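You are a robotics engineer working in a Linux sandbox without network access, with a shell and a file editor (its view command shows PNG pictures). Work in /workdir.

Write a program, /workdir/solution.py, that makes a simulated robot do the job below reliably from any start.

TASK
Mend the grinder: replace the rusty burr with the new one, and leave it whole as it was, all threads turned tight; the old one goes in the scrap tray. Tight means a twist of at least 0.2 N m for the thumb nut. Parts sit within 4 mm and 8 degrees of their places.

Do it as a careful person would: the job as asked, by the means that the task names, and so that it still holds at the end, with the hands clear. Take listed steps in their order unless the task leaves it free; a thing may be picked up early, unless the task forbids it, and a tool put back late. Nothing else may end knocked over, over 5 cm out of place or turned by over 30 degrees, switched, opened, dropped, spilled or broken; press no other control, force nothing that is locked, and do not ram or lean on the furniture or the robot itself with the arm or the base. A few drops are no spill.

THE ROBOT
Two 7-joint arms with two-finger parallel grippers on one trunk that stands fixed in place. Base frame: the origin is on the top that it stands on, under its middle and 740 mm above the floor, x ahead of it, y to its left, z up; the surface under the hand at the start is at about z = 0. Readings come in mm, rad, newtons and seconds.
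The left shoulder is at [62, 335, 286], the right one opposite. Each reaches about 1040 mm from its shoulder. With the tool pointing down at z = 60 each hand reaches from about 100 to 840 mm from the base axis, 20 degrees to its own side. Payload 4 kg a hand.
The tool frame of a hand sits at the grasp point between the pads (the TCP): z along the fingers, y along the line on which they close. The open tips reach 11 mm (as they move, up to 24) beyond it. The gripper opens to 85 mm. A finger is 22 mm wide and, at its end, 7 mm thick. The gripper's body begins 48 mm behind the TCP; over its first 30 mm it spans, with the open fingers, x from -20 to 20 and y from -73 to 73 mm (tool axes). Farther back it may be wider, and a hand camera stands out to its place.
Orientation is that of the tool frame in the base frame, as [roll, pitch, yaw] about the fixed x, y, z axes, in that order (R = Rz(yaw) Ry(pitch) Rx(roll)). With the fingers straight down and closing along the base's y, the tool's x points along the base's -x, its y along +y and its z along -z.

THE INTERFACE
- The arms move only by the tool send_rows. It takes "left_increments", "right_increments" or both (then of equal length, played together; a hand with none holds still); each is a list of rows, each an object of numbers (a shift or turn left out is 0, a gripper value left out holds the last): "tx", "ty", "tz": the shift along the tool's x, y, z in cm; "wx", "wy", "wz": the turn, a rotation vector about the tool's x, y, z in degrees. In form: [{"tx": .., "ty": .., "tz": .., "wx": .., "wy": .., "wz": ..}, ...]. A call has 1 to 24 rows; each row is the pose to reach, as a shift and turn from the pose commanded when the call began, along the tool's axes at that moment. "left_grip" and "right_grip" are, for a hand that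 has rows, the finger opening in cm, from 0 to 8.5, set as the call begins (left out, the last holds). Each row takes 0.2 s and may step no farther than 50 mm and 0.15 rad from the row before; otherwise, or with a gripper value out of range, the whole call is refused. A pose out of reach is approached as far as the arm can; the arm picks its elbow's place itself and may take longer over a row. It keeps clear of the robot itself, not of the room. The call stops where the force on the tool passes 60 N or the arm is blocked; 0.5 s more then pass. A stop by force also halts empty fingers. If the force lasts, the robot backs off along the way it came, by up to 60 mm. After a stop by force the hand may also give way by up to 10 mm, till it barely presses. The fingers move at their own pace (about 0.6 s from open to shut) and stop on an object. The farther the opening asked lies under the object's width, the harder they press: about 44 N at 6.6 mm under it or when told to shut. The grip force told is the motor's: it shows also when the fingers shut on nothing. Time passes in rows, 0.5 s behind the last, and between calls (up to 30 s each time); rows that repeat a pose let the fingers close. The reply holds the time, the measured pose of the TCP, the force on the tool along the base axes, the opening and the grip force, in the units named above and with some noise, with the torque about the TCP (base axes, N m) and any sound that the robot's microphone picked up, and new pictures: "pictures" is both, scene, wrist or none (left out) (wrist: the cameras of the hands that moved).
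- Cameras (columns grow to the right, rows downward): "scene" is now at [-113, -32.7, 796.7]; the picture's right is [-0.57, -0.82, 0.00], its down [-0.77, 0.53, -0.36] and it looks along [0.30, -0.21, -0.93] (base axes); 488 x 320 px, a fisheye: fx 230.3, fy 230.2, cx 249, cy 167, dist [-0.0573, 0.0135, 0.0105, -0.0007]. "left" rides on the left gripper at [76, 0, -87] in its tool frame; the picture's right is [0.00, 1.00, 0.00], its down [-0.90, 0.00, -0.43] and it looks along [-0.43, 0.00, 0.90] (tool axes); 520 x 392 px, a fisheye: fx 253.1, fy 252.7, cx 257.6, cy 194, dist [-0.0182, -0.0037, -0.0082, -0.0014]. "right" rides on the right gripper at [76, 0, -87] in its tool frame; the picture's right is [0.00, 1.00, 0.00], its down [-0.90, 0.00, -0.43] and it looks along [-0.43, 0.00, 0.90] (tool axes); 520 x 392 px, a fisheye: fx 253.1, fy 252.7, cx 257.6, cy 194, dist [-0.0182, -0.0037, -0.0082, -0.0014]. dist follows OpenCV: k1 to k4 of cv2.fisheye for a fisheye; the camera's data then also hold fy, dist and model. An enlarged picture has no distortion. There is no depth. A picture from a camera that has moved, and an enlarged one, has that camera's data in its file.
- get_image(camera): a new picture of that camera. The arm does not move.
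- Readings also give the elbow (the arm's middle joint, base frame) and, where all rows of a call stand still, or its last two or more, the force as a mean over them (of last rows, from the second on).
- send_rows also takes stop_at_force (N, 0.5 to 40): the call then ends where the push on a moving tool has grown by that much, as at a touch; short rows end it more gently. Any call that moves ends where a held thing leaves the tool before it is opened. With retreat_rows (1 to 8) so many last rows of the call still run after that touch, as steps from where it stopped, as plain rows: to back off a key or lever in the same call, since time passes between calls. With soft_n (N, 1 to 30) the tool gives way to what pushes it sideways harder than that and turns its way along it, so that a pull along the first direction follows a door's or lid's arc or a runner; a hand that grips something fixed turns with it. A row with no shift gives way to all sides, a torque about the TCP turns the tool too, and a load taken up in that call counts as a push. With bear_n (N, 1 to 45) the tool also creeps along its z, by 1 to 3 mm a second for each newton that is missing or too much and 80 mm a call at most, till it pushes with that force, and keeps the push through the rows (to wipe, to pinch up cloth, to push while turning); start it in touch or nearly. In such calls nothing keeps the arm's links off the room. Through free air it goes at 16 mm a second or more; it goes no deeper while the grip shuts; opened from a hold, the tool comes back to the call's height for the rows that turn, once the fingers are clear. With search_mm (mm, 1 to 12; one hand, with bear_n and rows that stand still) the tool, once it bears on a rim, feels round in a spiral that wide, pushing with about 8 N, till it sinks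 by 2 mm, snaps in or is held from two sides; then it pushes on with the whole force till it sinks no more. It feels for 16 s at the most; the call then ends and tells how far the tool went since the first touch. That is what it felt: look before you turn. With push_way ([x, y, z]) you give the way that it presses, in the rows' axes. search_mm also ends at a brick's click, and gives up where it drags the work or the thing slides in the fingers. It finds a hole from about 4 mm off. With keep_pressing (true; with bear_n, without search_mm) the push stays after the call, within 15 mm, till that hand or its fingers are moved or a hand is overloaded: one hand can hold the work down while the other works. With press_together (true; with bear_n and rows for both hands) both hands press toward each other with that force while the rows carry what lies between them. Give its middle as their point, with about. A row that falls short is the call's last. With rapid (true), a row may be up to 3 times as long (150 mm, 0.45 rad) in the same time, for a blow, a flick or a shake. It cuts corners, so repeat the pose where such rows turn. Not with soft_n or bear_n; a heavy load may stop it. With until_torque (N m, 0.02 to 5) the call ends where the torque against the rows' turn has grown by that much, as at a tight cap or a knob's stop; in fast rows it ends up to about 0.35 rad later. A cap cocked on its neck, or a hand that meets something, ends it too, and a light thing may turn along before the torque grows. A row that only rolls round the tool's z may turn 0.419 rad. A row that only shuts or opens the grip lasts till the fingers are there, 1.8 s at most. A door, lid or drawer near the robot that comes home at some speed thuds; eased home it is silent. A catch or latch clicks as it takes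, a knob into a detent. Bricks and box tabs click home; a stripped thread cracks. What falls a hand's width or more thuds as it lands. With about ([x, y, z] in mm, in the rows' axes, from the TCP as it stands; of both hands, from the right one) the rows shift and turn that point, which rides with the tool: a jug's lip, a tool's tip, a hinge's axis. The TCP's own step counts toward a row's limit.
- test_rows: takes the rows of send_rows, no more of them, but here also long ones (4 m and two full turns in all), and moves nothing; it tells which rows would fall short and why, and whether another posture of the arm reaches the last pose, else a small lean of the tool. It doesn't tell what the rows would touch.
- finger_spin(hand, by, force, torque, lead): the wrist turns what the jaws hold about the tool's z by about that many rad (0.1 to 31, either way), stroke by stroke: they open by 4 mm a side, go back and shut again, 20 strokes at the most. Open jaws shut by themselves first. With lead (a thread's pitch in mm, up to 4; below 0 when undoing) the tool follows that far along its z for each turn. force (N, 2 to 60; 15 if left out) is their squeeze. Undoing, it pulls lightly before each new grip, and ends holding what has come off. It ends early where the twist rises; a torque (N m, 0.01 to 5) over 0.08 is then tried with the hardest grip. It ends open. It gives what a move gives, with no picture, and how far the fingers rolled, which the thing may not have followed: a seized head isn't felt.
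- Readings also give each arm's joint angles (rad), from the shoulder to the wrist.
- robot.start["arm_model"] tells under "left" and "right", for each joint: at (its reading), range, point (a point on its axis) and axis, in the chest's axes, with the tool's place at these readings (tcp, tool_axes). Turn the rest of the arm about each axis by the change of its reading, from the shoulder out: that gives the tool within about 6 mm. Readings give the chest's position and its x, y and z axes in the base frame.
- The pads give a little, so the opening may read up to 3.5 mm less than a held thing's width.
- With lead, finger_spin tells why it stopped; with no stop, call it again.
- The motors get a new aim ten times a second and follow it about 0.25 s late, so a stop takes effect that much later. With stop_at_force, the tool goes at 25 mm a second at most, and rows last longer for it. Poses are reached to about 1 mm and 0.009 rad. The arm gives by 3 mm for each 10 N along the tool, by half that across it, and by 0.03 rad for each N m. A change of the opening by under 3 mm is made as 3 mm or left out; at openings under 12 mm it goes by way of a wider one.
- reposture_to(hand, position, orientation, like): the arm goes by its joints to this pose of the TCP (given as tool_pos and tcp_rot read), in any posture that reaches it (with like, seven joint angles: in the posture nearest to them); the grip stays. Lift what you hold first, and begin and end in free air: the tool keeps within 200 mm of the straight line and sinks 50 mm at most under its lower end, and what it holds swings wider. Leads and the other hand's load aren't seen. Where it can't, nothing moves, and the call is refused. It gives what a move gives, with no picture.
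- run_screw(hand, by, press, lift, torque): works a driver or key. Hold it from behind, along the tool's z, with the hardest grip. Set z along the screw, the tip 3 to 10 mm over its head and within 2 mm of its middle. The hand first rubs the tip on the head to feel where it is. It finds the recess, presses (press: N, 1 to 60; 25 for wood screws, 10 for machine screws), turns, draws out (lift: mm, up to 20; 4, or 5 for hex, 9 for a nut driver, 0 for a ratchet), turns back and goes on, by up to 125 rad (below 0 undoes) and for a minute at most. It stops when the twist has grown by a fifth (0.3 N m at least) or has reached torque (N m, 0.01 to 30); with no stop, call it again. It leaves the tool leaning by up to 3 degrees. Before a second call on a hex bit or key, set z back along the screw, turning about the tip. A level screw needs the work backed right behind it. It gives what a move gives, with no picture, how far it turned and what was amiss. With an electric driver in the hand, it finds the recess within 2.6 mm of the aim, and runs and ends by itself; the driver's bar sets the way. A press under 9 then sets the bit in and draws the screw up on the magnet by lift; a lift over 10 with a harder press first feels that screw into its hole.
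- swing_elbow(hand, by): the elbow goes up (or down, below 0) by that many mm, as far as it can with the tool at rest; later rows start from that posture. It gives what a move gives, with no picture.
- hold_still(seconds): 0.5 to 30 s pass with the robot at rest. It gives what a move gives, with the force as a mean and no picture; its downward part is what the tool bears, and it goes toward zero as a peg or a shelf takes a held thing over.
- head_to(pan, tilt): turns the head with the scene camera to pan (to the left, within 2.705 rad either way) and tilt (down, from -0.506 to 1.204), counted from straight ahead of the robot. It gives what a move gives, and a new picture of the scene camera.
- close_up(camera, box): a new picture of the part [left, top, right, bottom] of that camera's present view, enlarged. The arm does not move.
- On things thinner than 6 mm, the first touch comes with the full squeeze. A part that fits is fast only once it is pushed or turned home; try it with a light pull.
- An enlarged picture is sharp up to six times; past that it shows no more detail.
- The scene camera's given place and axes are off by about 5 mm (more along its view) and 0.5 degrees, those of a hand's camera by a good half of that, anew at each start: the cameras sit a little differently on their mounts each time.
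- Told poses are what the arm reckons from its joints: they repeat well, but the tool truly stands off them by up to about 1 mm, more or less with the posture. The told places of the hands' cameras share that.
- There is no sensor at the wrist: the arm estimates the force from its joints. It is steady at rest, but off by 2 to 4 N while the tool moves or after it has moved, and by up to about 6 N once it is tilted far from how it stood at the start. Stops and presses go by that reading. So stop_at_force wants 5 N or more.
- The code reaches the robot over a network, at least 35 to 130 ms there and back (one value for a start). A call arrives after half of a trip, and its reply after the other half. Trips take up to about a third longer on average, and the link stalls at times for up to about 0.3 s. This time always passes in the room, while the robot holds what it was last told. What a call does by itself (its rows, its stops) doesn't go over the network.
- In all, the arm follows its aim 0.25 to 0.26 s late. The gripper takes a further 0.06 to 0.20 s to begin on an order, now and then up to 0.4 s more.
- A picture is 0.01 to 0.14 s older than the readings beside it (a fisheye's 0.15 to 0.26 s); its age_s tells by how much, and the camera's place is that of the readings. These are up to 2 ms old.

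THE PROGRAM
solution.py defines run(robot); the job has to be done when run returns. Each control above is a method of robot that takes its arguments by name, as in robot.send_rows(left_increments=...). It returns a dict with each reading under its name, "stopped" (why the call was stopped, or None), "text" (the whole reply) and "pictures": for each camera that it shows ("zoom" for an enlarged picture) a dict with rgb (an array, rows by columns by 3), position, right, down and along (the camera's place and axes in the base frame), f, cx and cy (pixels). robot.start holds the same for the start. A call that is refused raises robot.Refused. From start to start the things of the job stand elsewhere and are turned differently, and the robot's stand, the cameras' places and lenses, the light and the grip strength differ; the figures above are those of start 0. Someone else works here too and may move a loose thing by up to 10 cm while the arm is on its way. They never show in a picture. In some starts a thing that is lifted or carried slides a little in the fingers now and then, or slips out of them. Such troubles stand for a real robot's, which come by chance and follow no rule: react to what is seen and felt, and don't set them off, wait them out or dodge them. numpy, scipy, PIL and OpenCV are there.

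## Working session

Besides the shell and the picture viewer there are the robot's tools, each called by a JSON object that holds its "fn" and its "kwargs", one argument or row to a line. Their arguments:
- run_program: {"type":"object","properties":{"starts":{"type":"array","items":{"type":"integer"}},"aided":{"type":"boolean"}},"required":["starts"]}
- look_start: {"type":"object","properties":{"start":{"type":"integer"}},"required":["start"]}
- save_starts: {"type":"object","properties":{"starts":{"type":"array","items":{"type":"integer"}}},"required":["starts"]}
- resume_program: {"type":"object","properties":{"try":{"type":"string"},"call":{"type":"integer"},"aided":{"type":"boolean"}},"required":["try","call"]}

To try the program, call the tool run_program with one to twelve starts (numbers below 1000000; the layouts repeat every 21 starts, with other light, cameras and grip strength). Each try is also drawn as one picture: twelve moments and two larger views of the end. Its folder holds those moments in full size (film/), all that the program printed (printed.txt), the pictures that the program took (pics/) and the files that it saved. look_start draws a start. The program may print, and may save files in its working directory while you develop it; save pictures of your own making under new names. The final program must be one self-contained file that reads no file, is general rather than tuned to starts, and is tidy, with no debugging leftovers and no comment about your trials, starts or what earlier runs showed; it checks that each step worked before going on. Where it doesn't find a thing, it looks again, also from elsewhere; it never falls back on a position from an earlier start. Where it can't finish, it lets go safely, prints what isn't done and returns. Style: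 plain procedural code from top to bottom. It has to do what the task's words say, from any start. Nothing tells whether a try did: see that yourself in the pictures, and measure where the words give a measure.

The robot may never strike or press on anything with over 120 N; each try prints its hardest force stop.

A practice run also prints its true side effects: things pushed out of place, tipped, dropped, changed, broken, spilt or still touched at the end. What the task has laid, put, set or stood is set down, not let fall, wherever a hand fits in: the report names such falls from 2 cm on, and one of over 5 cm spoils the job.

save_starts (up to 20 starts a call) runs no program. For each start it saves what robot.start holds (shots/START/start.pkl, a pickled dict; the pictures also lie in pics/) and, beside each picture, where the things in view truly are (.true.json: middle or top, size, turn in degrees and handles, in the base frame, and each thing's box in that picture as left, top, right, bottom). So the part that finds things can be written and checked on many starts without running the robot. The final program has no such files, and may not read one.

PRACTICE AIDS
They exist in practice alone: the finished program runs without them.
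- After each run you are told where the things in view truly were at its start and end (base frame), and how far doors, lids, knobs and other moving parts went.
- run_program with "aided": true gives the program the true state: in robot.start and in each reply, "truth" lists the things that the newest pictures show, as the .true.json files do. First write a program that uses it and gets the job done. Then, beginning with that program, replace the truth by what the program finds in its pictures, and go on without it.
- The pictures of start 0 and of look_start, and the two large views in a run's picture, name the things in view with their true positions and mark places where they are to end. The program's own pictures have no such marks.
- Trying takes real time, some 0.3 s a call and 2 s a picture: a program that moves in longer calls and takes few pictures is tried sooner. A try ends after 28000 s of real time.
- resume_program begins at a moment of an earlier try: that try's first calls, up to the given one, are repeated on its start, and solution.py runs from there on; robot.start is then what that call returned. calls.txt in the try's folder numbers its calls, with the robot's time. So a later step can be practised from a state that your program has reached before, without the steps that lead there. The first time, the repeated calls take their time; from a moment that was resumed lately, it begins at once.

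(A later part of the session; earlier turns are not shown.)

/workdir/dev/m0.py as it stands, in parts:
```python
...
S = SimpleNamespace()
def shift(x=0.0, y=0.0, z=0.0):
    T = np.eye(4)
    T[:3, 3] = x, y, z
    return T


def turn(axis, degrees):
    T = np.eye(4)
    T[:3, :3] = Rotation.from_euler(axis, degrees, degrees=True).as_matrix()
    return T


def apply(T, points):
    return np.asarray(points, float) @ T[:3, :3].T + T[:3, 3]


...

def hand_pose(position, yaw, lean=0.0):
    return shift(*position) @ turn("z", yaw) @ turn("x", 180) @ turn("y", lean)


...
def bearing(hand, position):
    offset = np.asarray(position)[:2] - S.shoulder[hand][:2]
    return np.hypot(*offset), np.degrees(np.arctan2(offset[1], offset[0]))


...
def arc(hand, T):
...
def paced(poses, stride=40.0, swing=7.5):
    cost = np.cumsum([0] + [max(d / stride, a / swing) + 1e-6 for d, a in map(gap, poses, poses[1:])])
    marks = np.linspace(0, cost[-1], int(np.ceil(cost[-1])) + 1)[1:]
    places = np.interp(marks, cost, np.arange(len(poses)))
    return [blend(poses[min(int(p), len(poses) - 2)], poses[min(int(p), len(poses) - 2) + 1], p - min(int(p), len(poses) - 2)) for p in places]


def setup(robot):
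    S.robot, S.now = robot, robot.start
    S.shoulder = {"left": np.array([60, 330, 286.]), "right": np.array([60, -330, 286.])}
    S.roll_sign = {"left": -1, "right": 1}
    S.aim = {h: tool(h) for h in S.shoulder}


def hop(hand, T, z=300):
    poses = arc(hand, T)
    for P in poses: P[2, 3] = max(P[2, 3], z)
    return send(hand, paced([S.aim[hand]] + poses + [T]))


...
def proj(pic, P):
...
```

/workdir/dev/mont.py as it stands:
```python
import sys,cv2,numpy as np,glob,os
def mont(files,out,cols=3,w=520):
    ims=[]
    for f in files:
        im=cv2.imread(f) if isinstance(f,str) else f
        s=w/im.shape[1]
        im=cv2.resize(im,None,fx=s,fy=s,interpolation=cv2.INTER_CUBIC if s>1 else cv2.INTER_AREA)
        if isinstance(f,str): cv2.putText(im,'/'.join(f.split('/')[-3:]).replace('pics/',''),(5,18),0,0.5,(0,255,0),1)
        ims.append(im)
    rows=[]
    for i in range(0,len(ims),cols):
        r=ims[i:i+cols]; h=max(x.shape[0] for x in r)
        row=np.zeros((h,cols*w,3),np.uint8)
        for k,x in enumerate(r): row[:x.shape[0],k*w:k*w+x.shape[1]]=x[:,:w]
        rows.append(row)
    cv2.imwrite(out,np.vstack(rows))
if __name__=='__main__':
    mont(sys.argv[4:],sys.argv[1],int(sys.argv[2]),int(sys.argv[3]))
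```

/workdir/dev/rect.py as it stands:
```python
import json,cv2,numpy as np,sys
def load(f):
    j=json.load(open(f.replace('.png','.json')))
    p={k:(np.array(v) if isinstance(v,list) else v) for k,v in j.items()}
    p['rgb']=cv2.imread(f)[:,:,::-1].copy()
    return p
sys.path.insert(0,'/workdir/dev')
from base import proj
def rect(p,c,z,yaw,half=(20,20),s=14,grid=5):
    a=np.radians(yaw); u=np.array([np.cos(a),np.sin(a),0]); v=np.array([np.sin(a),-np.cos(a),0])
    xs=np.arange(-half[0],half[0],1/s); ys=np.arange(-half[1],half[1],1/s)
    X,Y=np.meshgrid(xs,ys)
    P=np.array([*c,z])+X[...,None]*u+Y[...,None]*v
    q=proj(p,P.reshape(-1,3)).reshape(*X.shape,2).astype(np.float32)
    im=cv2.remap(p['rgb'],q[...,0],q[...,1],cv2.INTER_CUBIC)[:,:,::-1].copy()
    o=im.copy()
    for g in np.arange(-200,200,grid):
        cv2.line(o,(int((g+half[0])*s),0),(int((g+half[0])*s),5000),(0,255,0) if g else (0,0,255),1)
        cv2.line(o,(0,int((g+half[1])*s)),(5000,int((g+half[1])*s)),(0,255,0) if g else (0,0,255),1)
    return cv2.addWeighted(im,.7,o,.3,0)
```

View /tmp/a.png

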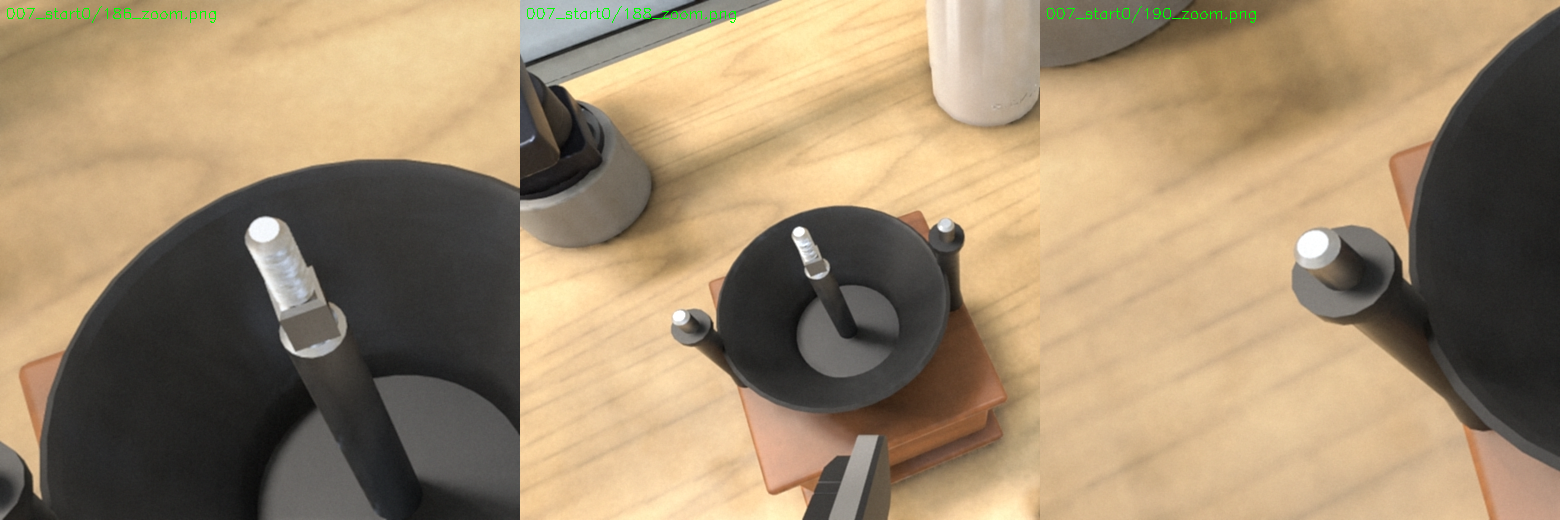

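```bash
cd /workdir/dev; cat > core0.py <<'E'
from types import SimpleNamespace
import cv2, numpy as np
from scipy.spatial import ConvexHull
from scipy.spatial.transform import Rotation
from m0 import shift, turn, apply, heading, wrap, gap
def nudge(x):
    T = shift(*x[:3]); T[:3,:3] = Rotation.from_rotvec(x[3:6]).as_matrix(); return T
def unit(v): return v/np.maximum(np.linalg.norm(v,axis=-1,keepdims=True),1e-9)
def lathe(profile, corners=32, x=0.0, phase=0.0):
    a = np.radians(phase) + np.arange(corners)*2*np.pi/corners
    return np.array([[(x+r*np.cos(t), r*np.sin(t), z) for t in a] for r,z in profile])
def prism(half, levels):
    """half: outline points with y>0 from +x to -x"""
    o = list(half)+[(x,-y) for x,y in half[::-1]]
    return np.array([[(x,y,z) for x,y in o] for z in levels])
def box(hx,hy,lo,hi,c=0):
    return prism([(hx,hy-c),(hx-c,hy),(c-hx,hy),(-hx,hy-c)] if c else [(hx,hy),(-hx,hy)],(lo,hi))
def loft_edges(R):
    k,n,_=R.shape
    nx=np.roll(R,-1,1)
    side=unit(np.cross(nx[1:]-R[:-1],R[1:]-nx[:-1]))
    N=np.concatenate([np.tile([0,0,-1.],(1,n,1)),side,np.tile([0,0,1.],(1,n,1))])
    A=[R.reshape(-1,3),R[:-1].reshape(-1,3)];B=[nx.reshape(-1,3),R[1:].reshape(-1,3)]
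    n1=[N[:-1].reshape(-1,3),side.reshape(-1,3)];n2=[N[1:].reshape(-1,3),np.roll(side,1,1).reshape(-1,3)]
    planes=np.vstack([np.column_stack([side.reshape(-1,3),-(side*R[:-1]).sum(2).ravel()]),[0,0,-1,R[0,0,2]],[0,0,1,-R[-1,0,2]]])
    return np.hstack([np.vstack(x) for x in (A,B,n1,n2)]),planes
def loop_edges(L,nz=1):
    n=np.tile([0,0,nz],(len(L),1)); return np.hstack([L,np.roll(L,-1,0),n,n])
def build(solids,loops=(),blind=(),spacing=1.5,like=None):
    E=[loft_edges(s)[0] for s in solids]+[loop_edges(*l) for l in loops]
    tag=np.concatenate([[i]*len(e) for i,e in enumerate(E)]);E=np.vstack(E)
    if like is None:
        L=np.linalg.norm(E[:,3:6]-E[:,:3],axis=1); c=np.ceil(L/spacing).astype(int)
        idx=np.repeat(np.arange(len(E)),c); fr=np.concatenate([(np.arange(k)+.5)/k for k in c])
        dot=(E[idx,6:9]*E[idx,9:12]).sum(1); crease=(dot<.8)|(tag[idx]>=len(solids))
    else: idx,fr,crease=like.idx,like.fr,like.crease
    e=E[idx]
    return SimpleNamespace(idx=idx,fr=fr,crease=crease,tag=tag[idx],points=e[:,:3]+(e[:,3:6]-e[:,:3])*fr[:,None],tangents=unit(e[:,3:6]-e[:,:3]),n1=e[:,6:9],n2=e[:,9:12],
        planes=[loft_edges(s)[1] for s in list(solids)+list(blind)],solids=list(solids)+list(blind))
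def hidden(P,eye,planes):
    out=np.zeros(len(P),bool)
    for pl in planes:
        a=P@pl[:,:3].T+pl[:,3]+0.03; b=pl[:,:3]@eye+pl[:,3]
        t=a/(a-b+1e-12)
        enter=np.where(a>0,t,0).max(1); leave=np.where(b>0,t,1).min(1)
        out|=(enter<leave)&~((a>0)&(b>0)).any(1)
    return out
def project(v,P):
    q=apply(np.linalg.inv(v.eye),P); return q[...,:2]/q[...,2:]*v.f+v.centre
def visible(m,T,v,others=()):
    eye=apply(np.linalg.inv(T),v.eye[:3,3]); d=unit(eye-m.points)
    f1=(m.n1*d).sum(1)>0;f2=(m.n2*d).sum(1)>0
    i=np.flatnonzero((f1!=f2)|(f1&f2&m.crease))
    uv=project(v,apply(T,m.points[i])); i=i[((uv>3)&(uv<np.array(v.rgb.shape[1::-1])-4)).all(1)]
    i=i[~hidden(m.points[i]+0.3*d[i],eye,m.planes)]
    for o,U in others:
        W=np.linalg.inv(U); i=i[~hidden(apply(W@T,m.points[i]+0.3*d[i]),apply(W,v.eye[:3,3]),o.planes)]
    return i
def view(p,mount=np.eye(4),**kw):
    C=np.eye(4); C[:3,:3]=Rotation.from_matrix(np.column_stack([p['right'],p['down'],p['along']])).as_matrix(); C[:3,3]=p['position']
    return SimpleNamespace(eye=C@mount,told=C,f=p['f'],centre=np.array([p['cx'],p['cy']]),rgb=p['rgb'],soft=cv2.GaussianBlur(p['rgb'].astype(np.float32),(0,0),1.0),**kw)
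def probe(v,P,t,reach):
    ray=P-v.eye[:3,3]; g=unit(np.cross(t,ray)); px=np.median(np.linalg.norm(ray,axis=1))/v.f
    s=np.arange(-int(reach/px)-3,int(reach/px)+4)*px
    prof=0
    for k in (-2*px,0,2*px):
        uv=project(v,(P+k*t)[:,None]+s[:,None]*g[:,None]).astype(np.float32)
        prof=prof+cv2.remap(v.soft,uv[...,0],uv[...,1],cv2.INTER_LINEAR,borderMode=cv2.BORDER_REPLICATE)/3
    e=np.linalg.norm(prof[:,2:]-prof[:,:-2],axis=2); lev=np.linalg.norm(prof[:,2:-2],axis=2)+40
    a,b,c=e[:,:-2],e[:,1:-1],e[:,2:]
    pk=(b>=a)&(b>c); off=s[2:-2]+np.where(pk,0.5*(c-a)/np.maximum(2*b-a-c,1e-6),0)*px
    r=b/lev
    return g,off,pk*r**2/(r+0.1)/0.1*(r>0.02),px
def fingers(w):
    tip=np.interp(w,[0,25,45,65,85],[24,23.7,21.5,17.5,11]); S=[]
    for s in (1,-1):
        S.append(box(11.5,4.2,tip-38,tip+.5)+[0,s*(w/2+3.7),0])
        S.append(box(14,11,tip-80,tip-18)+[0,s*(w/2+13),0])
    S.append(box(22,73,-80,-48))
    return SimpleNamespace(planes=[loft_edges(s)[1] for s in S])
def overlay(v,items,scale=1):
    im=cv2.resize(v.rgb[:,:,::-1],None,fx=scale,fy=scale,interpolation=cv2.INTER_CUBIC)
    for m,T in items:
        oth=[(o,U) for o,U in items if o is not m]+([(fingers(v.w),v.tool)] if hasattr(v,'tool') else [])
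        for u in project(v,apply(T,m.points[visible(m,T,v,oth)])): cv2.circle(im,tuple(np.round(((u+.5)*scale-.5)*16).astype(int)),10,(0,255,0),-1,cv2.LINE_AA,4)
    return im
E
cat > dims.py <<'E'
import sys,pickle; sys.path.insert(0,'/workdir/dev')
from core0 import *
from mont import mont
D=dict(base=65,basez=8,wall=58,top=65,toplo=84,topz=90,rim=52,rimz=126,floor=25,post=7,pin=3.5,pinz=149.5,pintop=2.2,pintopz=151,sq=3.5,sqz=161,th=3,thz=174.5,tip=2.25,round=5,roundz=153,
 barc=5,barh=4.1,barm=5.5,crz=161.5,cr0=-12,crc=5,cr1=8,cr2=90,crw=7,sqh=4,kx=83,k0=6,k1=12,kz1=182,k2=10,kz2=190,k3=5,
 n0=162,nz=178,nr=13,nb=11,nf=9.3,nfz=183,ntop=185,hub=11,bore=5.5,cone=19,conez=98,hubz=118)
def models(d,like=None):
    d=SimpleNamespace(**d); L=lambda k: like[k] if like else None
    wall=[np.array([[(r*np.cos(a),r*np.sin(a),z) for r,a in ((q,t),(q,t+np.pi/8),(q-2,t+np.pi/8),(q-2,t))] for q,z in ((d.floor+3,d.topz),(d.rim,d.rimz-.3))]) for t in np.arange(16)*np.pi/8]
    M={}
    M['body']=build([box(d.base,d.base,0,d.basez),box(d.wall,d.wall,d.basez,d.toplo),box(d.top,d.top,d.toplo,d.topz),
        *[lathe([(d.post,d.topz),(d.post,143)],24,x) for x in (-56,56)],*[lathe([(d.pin,143),(d.pin,d.pinz),(d.pintop,d.pintopz)],16,x) for x in (-56,56)],
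        lathe([(d.round,94),(d.round,d.roundz)],24),box(d.sq,d.sq,d.roundz,d.sqz),lathe([(d.th,d.sqz),(d.th,d.thz),(d.tip,176)],16)],
        [(lathe([(d.rim,d.rimz)],48)[0],),(lathe([(d.floor,94)],48)[0],)],wall,2.0,L('body'))
    M['bar']=build([box(66,11,143,153,d.barc)],[(lathe([(r,z)],16,x)[0],s) for r,x in ((d.barh,-56),(d.barm,0),(d.barh,56)) for z,s in ((143,-1),(153,1))],like=L('bar'))
    M['crank']=build([prism([(d.cr2,d.crw),(d.cr1,11),(d.cr0+d.crc,11),(d.cr0,11-d.crc)],(153,d.crz)),lathe([(d.k0,d.crz),(d.k1,d.kz1),(d.k2,d.kz2),(d.k3,194)],24,d.kx)],[(box(d.sqh,d.sqh,153,d.crz)[1],)],like=L('crank'))
    M['nut']=build([lathe([(d.nr,d.n0),(d.nr,d.nz)],12),lathe([(d.nb,d.nz),(d.nf,d.nfz),(.1,d.ntop)],24)],[(lathe([(d.nf,d.nfz)],24)[0],)],spacing=1.0,like=L('nut'))
    return M
def small(x):
    return nudge(np.r_[x[:3],np.radians(x[3:6])])
if __name__=='__main__':
    M=models(D); ims=[]
    d=pickle.load(open('/workdir/runs/013_start6/views.pkl','rb')); mt=small(pickle.load(open('/workdir/runs/013_start6/ba.pkl','rb'))['mount'])
    T=shift(428,227,0)@turn('z',-106)
    for i in (7,8,19,21,22,3):
        _,p,tl,w,j=d[i]; v=view(p,mt,tool=tl,w=w); ims.append(overlay(v,[(m,T) for m in M.values()]))
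    mont(ims,'/tmp/a.png',3,520)
E
python3 dims.py
```

```text
(no output)
```

View /tmp/a.png

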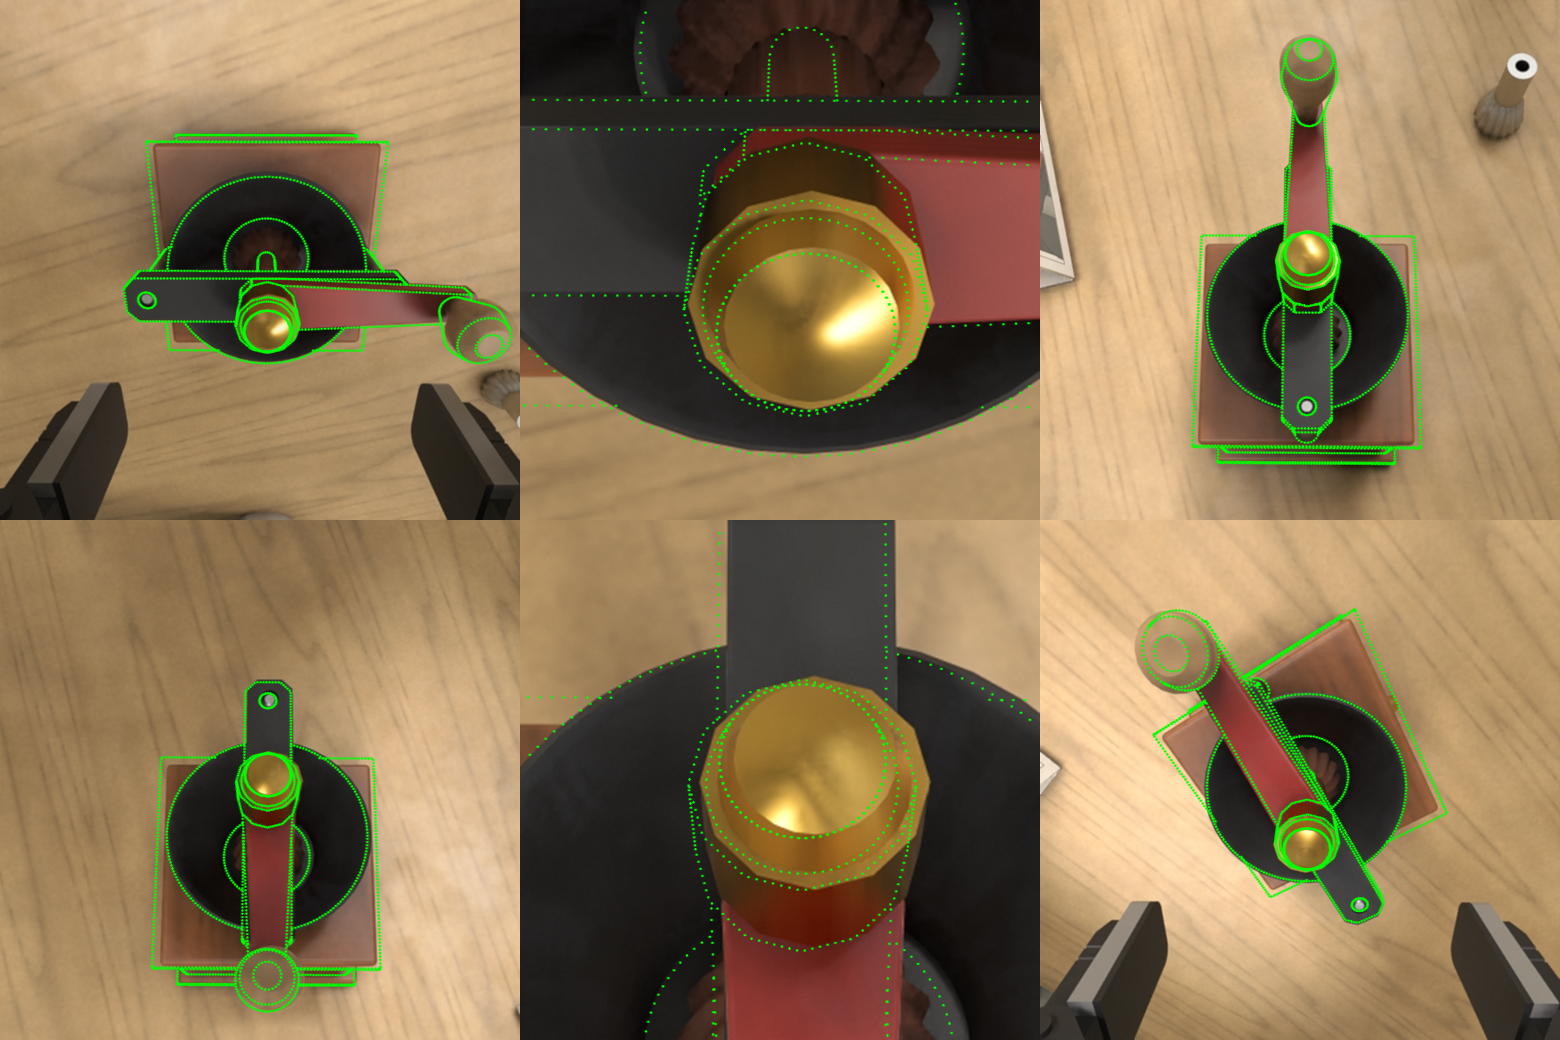

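```bash
cd /workdir/dev; cat > dimfit.py <<'E'
import sys,pickle,glob,json,os; sys.path.insert(0,'/workdir/dev')
from core0 import *
from mont import mont
from rect import load
D=dict(base=65,basez=8,wall=57,top=61,toplo=84,topz=90,rim=52,rimz=126,floor=25,post=7,pin=3.5,pinz=149.5,pintop=2.2,pintopz=151,sq=3.5,sqz=161,th=3,thz=174.5,tip=2.25,round=5,roundz=153,
 barc=5,barh=4.1,barm=5.5,barl=66,barw=11,crz=8.5,cr0=-12,crc=5,cr1=8,cr2=90,crw=7,crW=11,sqh=4,kx=83,k0=4.5,kz0=13,k1=11,kz1=25,k12=12,kz12=31,k2=10,kz2=37,k3=5,
 nz=16,nr=13,nb=11,nf=9.3,nfz=21,ntop=23,hub=11,bore=5.5,cone=19,conez=4,hubz=24,conet=11.5)
def models(d,like=None):
    d=SimpleNamespace(**d); L=lambda k: like[k] if like else None
    wall=[np.array([[(r*np.cos(a),r*np.sin(a),z) for r,a in ((q,t),(q,t+np.pi/8),(q-2,t+np.pi/8),(q-2,t))] for q,z in ((d.floor+3,d.topz),(d.rim,d.rimz-.3))]) for t in np.arange(16)*np.pi/8]
    M={}
    M['body']=build([box(d.base,d.base,0,d.basez),box(d.wall,d.wall,d.basez,d.toplo),box(d.top,d.top,d.toplo,d.topz),
        *[lathe([(d.post,d.topz),(d.post,143)],24,x) for x in (-56,56)],*[lathe([(d.pin,143),(d.pin,d.pinz),(d.pintop,d.pintopz)],16,x) for x in (-56,56)],
        lathe([(d.round,94),(d.round,d.roundz)],24),box(d.sq,d.sq,d.roundz,d.sqz),lathe([(d.th,d.sqz),(d.th,d.thz),(d.tip,176)],16)],
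        [(lathe([(d.rim,d.rimz)],48)[0],),(lathe([(d.floor,94)],48)[0],)],wall,2.0,L('body'))
    M['bar']=build([box(d.barl,d.barw,0,10,d.barc)],[(lathe([(r,z)],16,x)[0],s) for r,x in ((d.barh,-56),(d.barm,0),(d.barh,56)) for z,s in ((0,-1),(10,1))],like=L('bar'))
    M['crank']=build([prism([(d.cr2,d.crw),(d.cr1,d.crW),(d.cr0+d.crc,d.crW),(d.cr0,d.crW-d.crc)],(0,d.crz)),lathe([(d.k0,d.crz),(d.k0,d.kz0)],16,d.kx),lathe([(d.k0,d.kz0),(d.k1,d.kz1),(d.k12,d.kz12),(d.k2,d.kz2),(d.k3,41)],24,d.kx)],[(box(d.sqh,d.sqh,0,d.crz)[1],)],like=L('crank'))
    M['nut']=build([lathe([(d.nr,0),(d.nr,d.nz)],12),lathe([(d.nb,d.nz),(d.nf,d.nfz),(.1,d.ntop)],24)],[(lathe([(d.nf,d.nfz)],24)[0],)],spacing=1.0,like=L('nut'))
    M['burr']=build([lathe([(d.cone,0),(d.cone,d.conez),(d.conet,d.hubz)],24),lathe([(d.hub,d.hubz),(d.hub,48)],32)],[(lathe([(d.bore,48)],24)[0],)],spacing=1.0,like=L('burr'))
    return M
def small(x): return nudge(np.r_[x[:3],np.radians(x[3:6])])
V={};SG={}   # pose variables: base pose, sigma
def var(k,T,sig): V[k]=T; SG[k]=np.r_[sig[:3],np.radians(sig[3:])]; return k
shots=[]
def stack(k,x,y,yaw):
    var(k+'G',shift(x,y,0)@turn('z',yaw),[5,5,.05,.02,.02,5])
    return dict(body=('body',[k+'G']),burr=('burr',[k+'G',var(k+'u',shift(0,0,94),[.3,.3,.2,.1,.1,.01])]),bar=('bar',[k+'G',var(k+'b',shift(0,0,143),[.2,.2,.05,.1,.1,.3])]),
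       crank=('crank',[k+'G',var(k+'c',shift(0,0,153),[.2,.2,.05,.2,.2,2])]),nut=('nut',[k+'G',var(k+'n',shift(0,0,162),[.1,.1,.3,.1,.1,5])]))
for s,g in ((2,(204,109,-85)),(6,(428,227,-106)),(13,(404,56,-91))):
    d=pickle.load(open(f'/workdir/runs/013_start{s}/views.pkl','rb')); k=f's{s}'
    var(k+'M',small(pickle.load(open(f'/workdir/runs/013_start{s}/ba.pkl','rb'))['mount']),[.4,.4,.4,.08,.08,.08]); st=stack(k,*g)
    for i in range(3,23):
        _,p,tl,w,j=d[i]; e=var(f'{k}e{(i-3)//2}',np.eye(4),[.35,.35,.35,.001,.001,.001])
        shots.append((view(p,tool=tl,w=w),k+'M',e,list(st.values())))
var('s0M',np.eye(4),[2,2,2,.25,.25,.25]); st=stack('s0',260,124,-97)
def shot0(f,items,w):
    p=load(f'/workdir/runs/{f}_zoom.png'); v=view(p,w=w); R=np.column_stack([[0,1,0],[-.903,0,-.429],[-.429,0,.903]]); C=shift(76,0,-87);C[:3,:3]=R; v.tool=v.told@np.linalg.inv(C)
    shots.append((v,'s0M',var('e'+f,np.eye(4),[.35,.35,.35,.001,.001,.001]),items))
for n,parts,w in ((105,'body burr bar crank',45),(109,'body burr bar crank',45),(112,'body burr bar crank',20),(129,'body burr bar',45),(131,'body burr bar',45),(134,'body burr bar',45),(137,'body burr bar',22),(154,'body burr',45),(156,'body burr',45),(159,'body burr',45),(162,'body burr',22),(180,'body',45),(182,'body',45),(186,'body',45),(188,'body',45),(190,'body',45)):
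    shot0(f'007_start0/pics/{n}',[st[x] for x in parts.split()],w)
def pose(ks,X=None):
    T=np.eye(4)
    for k in ks: T=T@V[k]@(nudge(X[k]))
    return T
X={k:np.zeros(6) for k in V}; keys=list(V); dk=list(D); D0=dict(D)
for reach,sig in ((4,2),(3,1.2),(2,.8),(2,.5),(1.5,.35),(1.2,.25),(1,.2),(1,.2),(1,.2)):
    M=models(D); dM=[models({**D,k:D[k]+.01},M) for k in dk]
    n=6*len(keys)+len(dk); H=np.zeros((n,n)); b=np.zeros(n); stats={}
    for v,mk,ek,items in shots:
        v.eye=pose([ek],X)@v.told@pose([mk],X)
        it=[(M[a],pose(ks,X)) for a,ks in items]
        for (a,ks),(m,T) in zip(items,it):
            i=visible(m,T,v,[(o,U) for o,U in it if o is not m]+[(fingers(v.w),v.tool)])
            if len(i)<3: continue
            P=apply(T,m.points[i]); g,off,wt,px=probe(v,P,m.tangents[i]@T[:3,:3].T,reach)
            s=max(sig,px*.8); W=wt*np.exp(-off**2/2/s**2); tot=W.sum(1); r=(W*off).sum(1)/(tot+1e-9); w=tot/(tot+.05)
            J=np.zeros((len(i),n))
            for q in range(len(ks)):
                F=pose(ks[:q+1],X); o=6*keys.index(ks[q]); J[:,o:o+6]=np.hstack([g@F[:3,:3],np.cross(P-F[:3,3],g)@F[:3,:3]])
            o=6*keys.index(mk); J[:,o:o+6]=-np.hstack([g@v.eye[:3,:3],np.cross(P-v.eye[:3,3],g)@v.eye[:3,:3]])
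            o=6*keys.index(ek); J[:,o:o+3]=-g
            for q,dm in enumerate(dM): J[:,6*len(keys)+q]=(((dm[a].points[i]-m.points[i])@T[:3,:3].T)*g).sum(1)/.01
            w=w/(max(px,.2)*3)**2; H+=J.T@(J*w[:,None]); b+=J.T@(w*r)
            for t in np.unique(m.tag[i]): q=m.tag[i]==t; stats.setdefault((a,t),[]).extend(zip(tot[q]/(tot[q]+.05),r[q]))
    pr=np.r_[np.concatenate([1/SG[k]**2 for k in keys]),np.full(len(dk),1/1.5**2)]; cur=np.r_[np.concatenate([X[k] for k in keys]),[D[k]-D0[k] for k in dk]]
    A=H+np.diag(pr); st_=np.linalg.solve(A,b-pr*cur)*1.3; cov=np.sqrt(np.diag(np.linalg.inv(A)))
    for q,k in enumerate(keys): X[k]+=st_[6*q:6*q+6]
    for q,k in enumerate(dk): D[k]+=st_[6*len(keys)+q]
print(' '.join(f'{k}={D[k]:.2f}({cov[6*len(keys)+q]:.2f})' for q,k in enumerate(dk)))
for k in keys:
    if 'e' not in k: T=pose([k],X); print(k,np.round(T[:3,3],2),np.round(Rotation.from_matrix(T[:3,:3]).as_rotvec(degrees=True),2))
print('view offsets',np.std([X[k][:3] for k in keys if 'e' in k],0))
print({f'{a}{t}':(len(x),round(np.mean(x,0)[0],2)) for (a,t),x in stats.items()})
pickle.dump((D,X,V),open('/tmp/dims.pkl','wb'))
M=models(D); mont([overlay(shots[i][0],[(M[a],pose(ks,X)) for a,ks in shots[i][3]]) for i in (20,25,39,60,67,74)],'/tmp/a.png',3,520)
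E
time python3 dimfit.py
```

```text
base=65.13(0.06) basez=8.41(0.52) wall=55.42(0.13) top=63.06(0.05) toplo=80.75(0.70) topz=83.42(0.11) rim=52.99(0.04) rimz=124.05(0.08) floor=26.03(0.02) post=5.68(0.05) pin=3.37(0.08) pinz=150.52(0.27) pintop=2.20(1.50) pintopz=151.00(1.50) sq=3.48(0.05) sqz=160.74(0.21) th=3.31(0.06) thz=173.45(0.33) tip=2.07(0.06) round=5.02(0.04) roundz=152.19(0.19) barc=4.92(0.10) barh=2.32(0.06) barm=5.77(0.10) barl=65.97(0.09) barw=10.96(0.01) crz=8.85(0.08) cr0=-10.88(0.11) crc=4.90(0.06) cr1=7.81(0.70) cr2=90.12(0.24) crw=6.88(0.05) crW=10.94(0.03) sqh=4.20(0.12) kx=83.03(0.13) k0=5.02(0.12) kz0=12.11(0.26) k1=11.75(0.08) kz1=25.43(0.34) k12=11.98(0.07) kz12=34.26(0.30) k2=10.66(0.43) kz2=36.90(0.59) k3=5.94(0.05) nz=14.95(0.08) nr=13.04(0.01) nb=12.85(0.01) nf=11.89(0.01) nfz=17.33(0.08) ntop=23.00(1.50) hub=11.03(0.02) bore=5.60(0.09) cone=19.44(0.03) conez=6.04(0.22) hubz=21.25(0.15) conet=11.11(0.04)
s2M [1.43 1.24 1.98] [-0.   -0.04 -0.08]
s2G [ 2.0474e+02  1.0861e+02 -1.0000e-02] [-2.000e-02 -2.000e-02 -8.534e+01]
s2u [-2.000e-02 -4.000e-02  9.408e+01] [-0.04 -0.02  0.  ]
s2b [9.0000e-02 2.0000e-02 1.4299e+02] [ 0.03 -0.13  0.01]
s2c [-5.0000e-02 -1.0000e-02  1.5303e+02] [ 0.05 -0.06  0.04]
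s2n [-8.0000e-02 -1.0000e-02  1.6202e+02] [ 0.03 -0.12  0.08]
s6M [-2.07 -2.33  1.33] [-0.12 -0.12 -0.1 ]
s6G [4.2886e+02 2.2688e+02 4.0000e-02] [ 1.0000e-02  0.0000e+00 -1.0572e+02]
s6u [7.000e-02 3.000e-02 9.407e+01] [ 0.03 -0.01  0.  ]
s6b [ 9.0000e-02 -0.0000e+00  1.4298e+02] [ 0.02 -0.05 -0.03]
s6c [ 1.4000e-01 -3.0000e-02  1.5301e+02] [0.03 0.06 0.  ]
s6n [ 1.4000e-01 -4.0000e-02  1.6194e+02] [ 0.04  0.01 -0.03]
s13M [0.86 2.05 1.27] [-0.2  -0.25  0.01]
s13G [4.0403e+02 5.5880e+01 1.0000e-02] [ 1.000e-02 -2.000e-02 -9.058e+01]
s13u [-1.000e-02  1.000e-02  9.413e+01] [0.03 0.01 0.  ]
s13b [ 9.0000e-02 -3.0000e-02  1.4298e+02] [ 0.03 -0.11 -0.03]
s13c [-2.0000e-02 -8.0000e-02  1.5301e+02] [0.09 0.01 0.01]
s13n [-1.0000e-02 -8.0000e-02  1.6194e+02] [ 0.05 -0.07 -0.22]
s0M [-1.04  0.95 -3.38] [-0.14  0.39  0.18]
s0G [259.69 124.05  -0.  ] [-1.000e-02  1.000e-02 -9.756e+01]
s0u [3.00e-02 9.00e-02 9.42e+01] [-0.02  0.05  0.  ]
s0b [1.4000e-01 2.6000e-01 1.4301e+02] [-0.01  0.03  0.06]
s0c [1.0000e-01 1.8000e-01 1.5301e+02] [-0.03  0.06  0.34]
s0n [  0.   0. 162.] [0. 0. 0.]
view offsets [0.16686391 0.1955219  0.18405559]
{'body0': (3618, np.float64(0.79)), 'body2': (8939, np.float64(0.9)), 'body3': (595, np.float64(0.54)), 'body4': (541, np.float64(0.72)), 'body10': (7361, np.float64(0.96)), 'body11': (3052, np.float64(0.87)), 'burr0': (5521, np.float64(0.68)), 'burr1': (2935, np.float64(0.84)), 'bar0': (10502, np.float64(0.9)), 'bar2': (577, np.float64(0.94)), 'crank0': (7212, np.float64(0.91)), 'crank1': (406, np.float64(0.58)), 'crank2': (3941, np.float64(0.85)), 'nut0': (7085, np.float64(0.93)), 'nut1': (10588, np.float64(0.87)), 'nut2': (5760, np.float64(0.79)), 'body1': (249, np.float64(0.75)), 'body9': (670, np.float64(0.95)), 'crank3': (56, np.float64(0.87)), 'body8':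 (311, np.float64(0.95)), 'bar4': (100, np.float64(0.88)), 'bar6': (34, np.float64(0.95)), 'body7': (461, np.float64(0.95)), 'burr2': (120, np.float64(0.9)), 'body5': (157, np.float64(0.92)), 'body6': (128, np.float64(0.87))}
real	0m31.734s
user	0m58.359s
sys	0m0.724s
```

View /tmp/a.png

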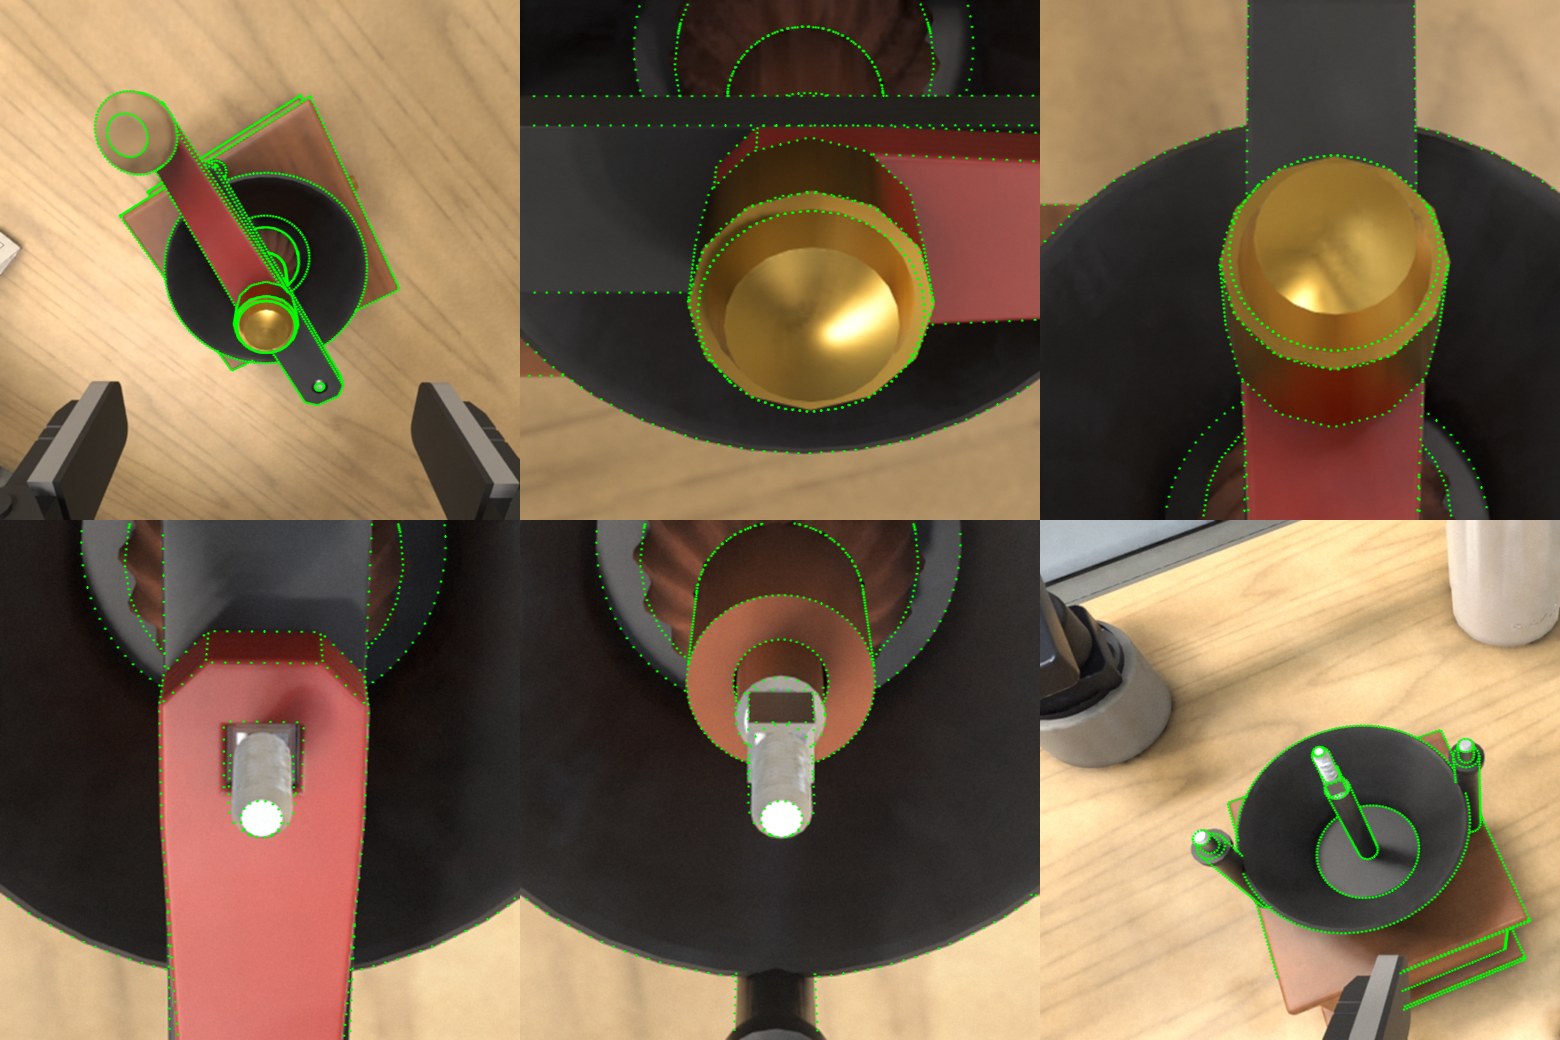

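```bash
cd /workdir/dev; python3 - <<'E'
s=open('dimfit.py').read()
a=s.index('D=dict(');b=s.index('def models')
s=s[:a]+'''D=dict(base=65,basez=8,wall=55.4,top=63,toplo=78,topz=83.4,rim=53,rimz=124,floor=26,stem=5,post=7,colz=140,pin=3.3,pinz=150.5,pintop=2.1,pintopz=152.5,sq=3.5,sqz=160.8,th=3.2,thz=173.5,tip=2.1,round=5,roundz=152.2,
 barc=5,barh=4.1,barm=5.7,barl=66,barw=11,crz=8.9,cr0=-11,crc=5,cr1=8,cr2=90,crw=7,crW=11,sqh=4.2,kx=83,k0=5,kz0=12,k1=11,kz1=25,k12=12,kz12=33,k2=10.5,kz2=37,k3=6,
 nz=15,nr=13,nb=11.7,nbz=17,nf=9.3,nfz=21.6,ntop=23,hub=11,bore=5.6,cone=19.4,conez=6,hubz=21.2,conet=11.1)
'''+s[b:]
s=s.replace("*[lathe([(d.post,d.topz),(d.post,143)],24,x) for x in (-56,56)],","*[lathe([(d.stem,d.topz),(d.stem,d.colz)],16,x) for x in (-56,56)],*[lathe([(d.post,d.colz),(d.post,143)],24,x) for x in (-56,56)],")
s=s.replace("[(lathe([(d.rim,d.rimz)],48)[0],),","[*[(lathe([(d.pintop,d.pintopz)],16,x)[0],) for x in (-56,56)],(lathe([(d.rim,d.rimz)],48)[0],),")
s=s.replace("lathe([(d.nr,0),(d.nr,d.nz)],12),lathe([(d.nb,d.nz),(d.nf,d.nfz),(.1,d.ntop)],24)],[(lathe([(d.nf,d.nfz)],24)[0],)]","lathe([(d.nr,0),(d.nr,d.nz)],12)],[(lathe([(d.nf,d.nfz)],24)[0],),(lathe([(d.nb,d.nbz)],24)[0],)],[lathe([(d.nb,d.nz),(d.nb,d.nbz),(d.nf,d.nfz),(.1,d.ntop)],24)]")
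s=s.replace("((4,2),(3,1.2),(2,.8),(2,.5),","((2,.8),(2,.6),(2,.5),(2,.4),")
s=s.replace("(20,25,39,60,67,74)","(25,39,65,71,73,75)").replace("print({f","0 and print({f").replace("if 'e' not in k:","if k[-1] in 'MG':")
for k,v in (("(2,(204,109,-85))","(2,(204.7,108.6,-85.3))"),("(428,227,-106)","(428.9,226.9,-105.7)"),("(404,56,-91)","(404,55.9,-90.6)"),("'s0',260,124,-97","'s0',259.7,124,-97.6"),("var('s0M',np.eye(4)","var('s0M',small([-1,1,-3.3,-.14,.39,.18])")): s=s.replace(k,v)
open('dimfit.py','w').write(s)
E
python3 dimfit.py
```

```text
base=65.11(0.05) basez=8.75(0.51) wall=55.11(0.15) top=63.02(0.05) toplo=79.17(0.69) topz=83.39(0.11) rim=52.99(0.04) rimz=123.97(0.07) floor=26.02(0.02) stem=5.62(0.05) post=7.94(0.05) colz=142.90(0.16) pin=3.42(0.10) pinz=149.97(0.87) pintop=3.37(0.07) pintopz=150.55(0.20) sq=3.48(0.05) sqz=160.66(0.21) th=3.32(0.06) thz=173.30(0.36) tip=2.07(0.06) round=5.02(0.04) roundz=152.12(0.19) barc=4.92(0.10) barh=2.32(0.06) barm=5.78(0.10) barl=65.93(0.09) barw=10.95(0.01) crz=8.92(0.08) cr0=-10.84(0.11) crc=4.91(0.06) cr1=7.82(0.71) cr2=90.09(0.24) crw=6.87(0.05) crW=10.92(0.03) sqh=3.04(0.19) kx=83.00(0.13) k0=4.87(0.13) kz0=9.90(0.27) k1=11.79(0.08) kz1=25.93(0.37) k12=11.96(0.07) kz12=34.38(0.31) k2=10.81(0.44) kz2=36.69(0.60) k3=5.94(0.05) nz=15.04(0.08) nr=13.03(0.01) nb=12.85(0.01) nbz=15.01(0.08) nf=9.21(0.01) nfz=20.78(0.08) ntop=23.00(1.50) hub=11.02(0.02) bore=5.59(0.09) cone=19.45(0.03) conez=6.04(0.22) hubz=21.19(0.15) conet=11.08(0.04)
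s2M [1.43 1.38 2.1 ] [ 0.03 -0.04 -0.09]
s2G [ 2.0473e+02  1.0862e+02 -1.0000e-02] [-2.000e-02 -2.000e-02 -8.534e+01]
s6M [-2.08 -2.16  1.47] [-0.08 -0.11 -0.1 ]
s6G [4.2886e+02 2.2688e+02 4.0000e-02] [ 1.0000e-02  0.0000e+00 -1.0572e+02]
s13M [0.88 2.2  1.42] [-0.16 -0.25  0.02]
s13G [4.0403e+02 5.5880e+01 1.0000e-02] [ 1.000e-02 -2.000e-02 -9.061e+01]
s0M [-1.11  0.88 -3.31] [-0.15  0.4   0.18]
s0G [259.67 124.06  -0.  ] [-1.000e-02  0.000e+00 -9.755e+01]
view offsets [0.16528712 0.1640271  0.16637656]
```

View /tmp/a.png

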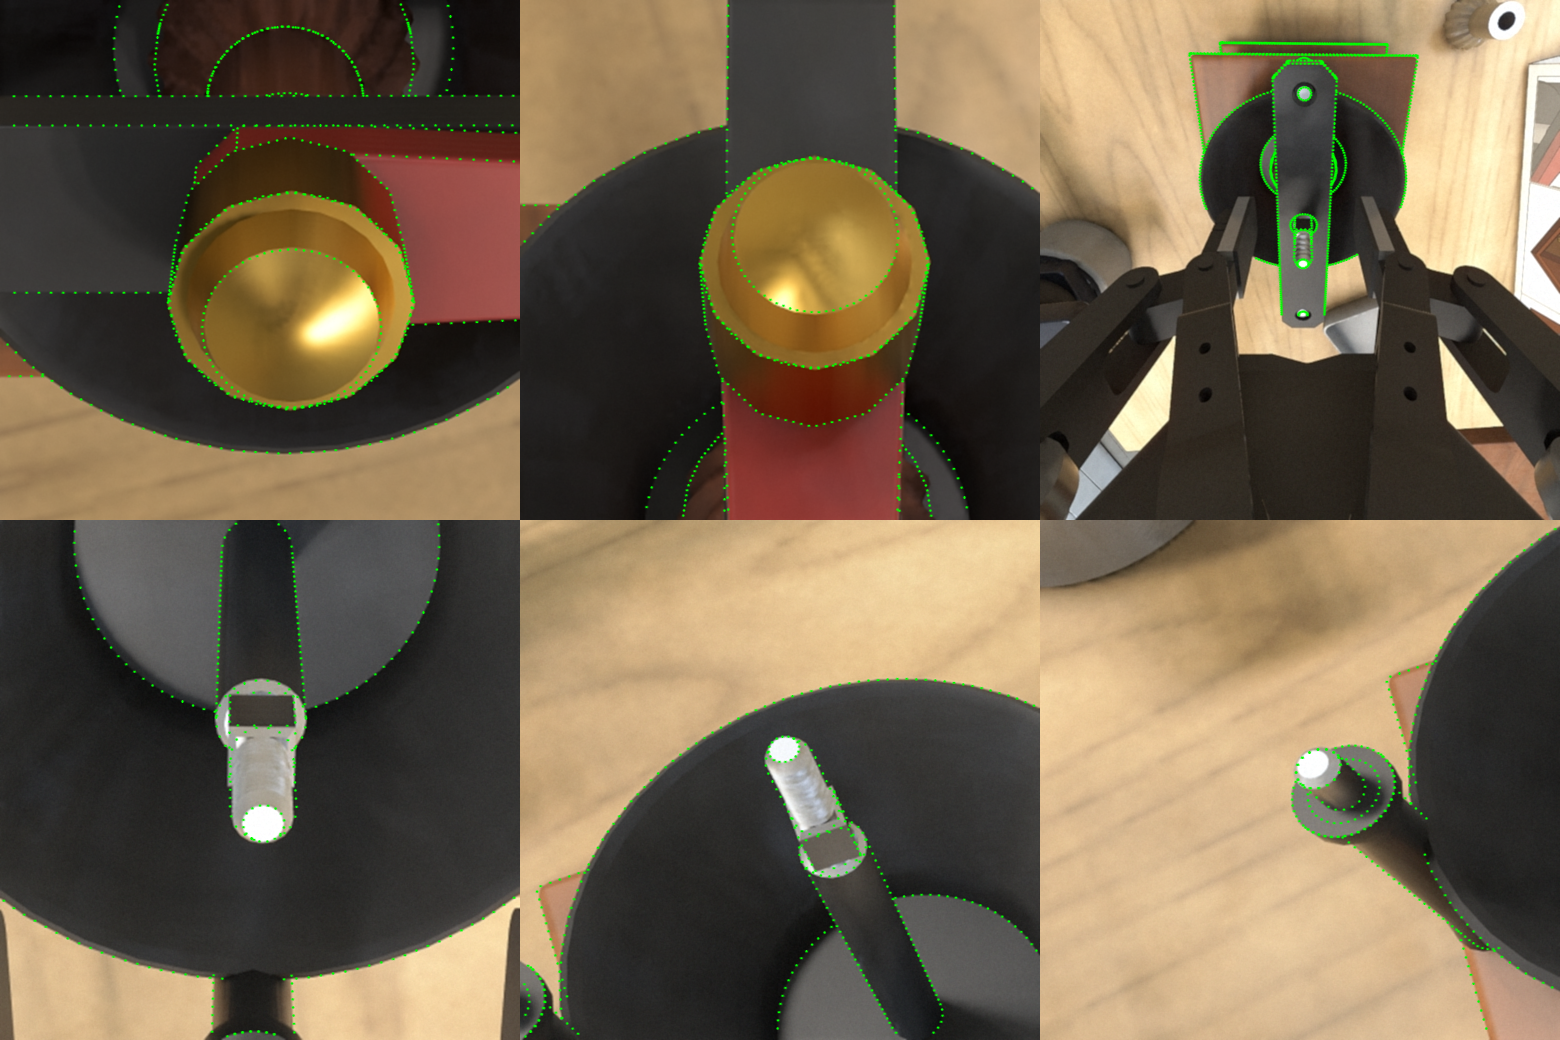

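```bash
cd /workdir; cat dev/m0.py > solution.py; cat >> solution.py <<'E'
import pickle
def rows_to(hand, poses):
    rows=[]
    for T in poses:
        step = np.linalg.inv(S.aim[hand]) @ T
        spin = Rotation.from_matrix(step[:3, :3]).as_rotvec(degrees=True)
        rows.append(dict(zip(("tx", "ty", "tz", "wx", "wy", "wz"), map(float, [*step[:3, 3] / 10, *spin]))))
    return rows
def run(robot):
    setup(robot); S.lens = robot.start['pictures']
    print({k:(np.round(v,1).tolist()) for k,v in robot.start.items() if k.endswith('tool_pos') or k.endswith('tcp_rot')})
    hop('right', hand_pose([340, -330, 420], 0), 400); hop('left', hand_pose([340, 330, 420], 0), 400)
    S.now = robot.head_to(pan=0, tilt=1.1); T = {x['name']: x for x in S.now['truth']}
    data = {'truth': T, 'start': robot.start['pictures'], 'fish': S.now['pictures']['scene']}
    data['wide'] = robot.close_up(camera='scene', box=[110,50,380,270])['pictures']['zoom']
    for n,r in (('coffee grinder',130),('new burr',60),('scrap tray',110),('leaflet',300)):
        if n not in T: continue
        c = np.array(T[n]['centre'],float); u,v = proj(data['fish'], c)[0]; q = r*230/np.linalg.norm(c-data['fish']['position'])
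        data[n] = robot.close_up(camera='scene', box=[int(max(0,u-q)),int(max(0,v-q)),int(min(488,u+q)),int(min(320,v+q))])['pictures']['zoom']
    pickle.dump(data, open('views.pkl', 'wb'))
    b = T['new burr']['centre']
    for h in ('left','right'):
        az = bearing(h, b)[1]
        for tw in (-90,0,90):
            P = hand_pose([b[0],b[1],140], az+tw)
            poses = paced([S.aim[h]]+arc(h,P),200,40)+[hand_pose([b[0],b[1],55], az+tw)]
            r = robot.test_rows(**{h+'_increments': rows_to(h,poses)})
            print(h, tw, b[:2], len(poses), {k:v for k,v in r.items() if k not in S.now}, r['text'][:330].replace('\n',' | '))
E
```

```text
(no output)
```

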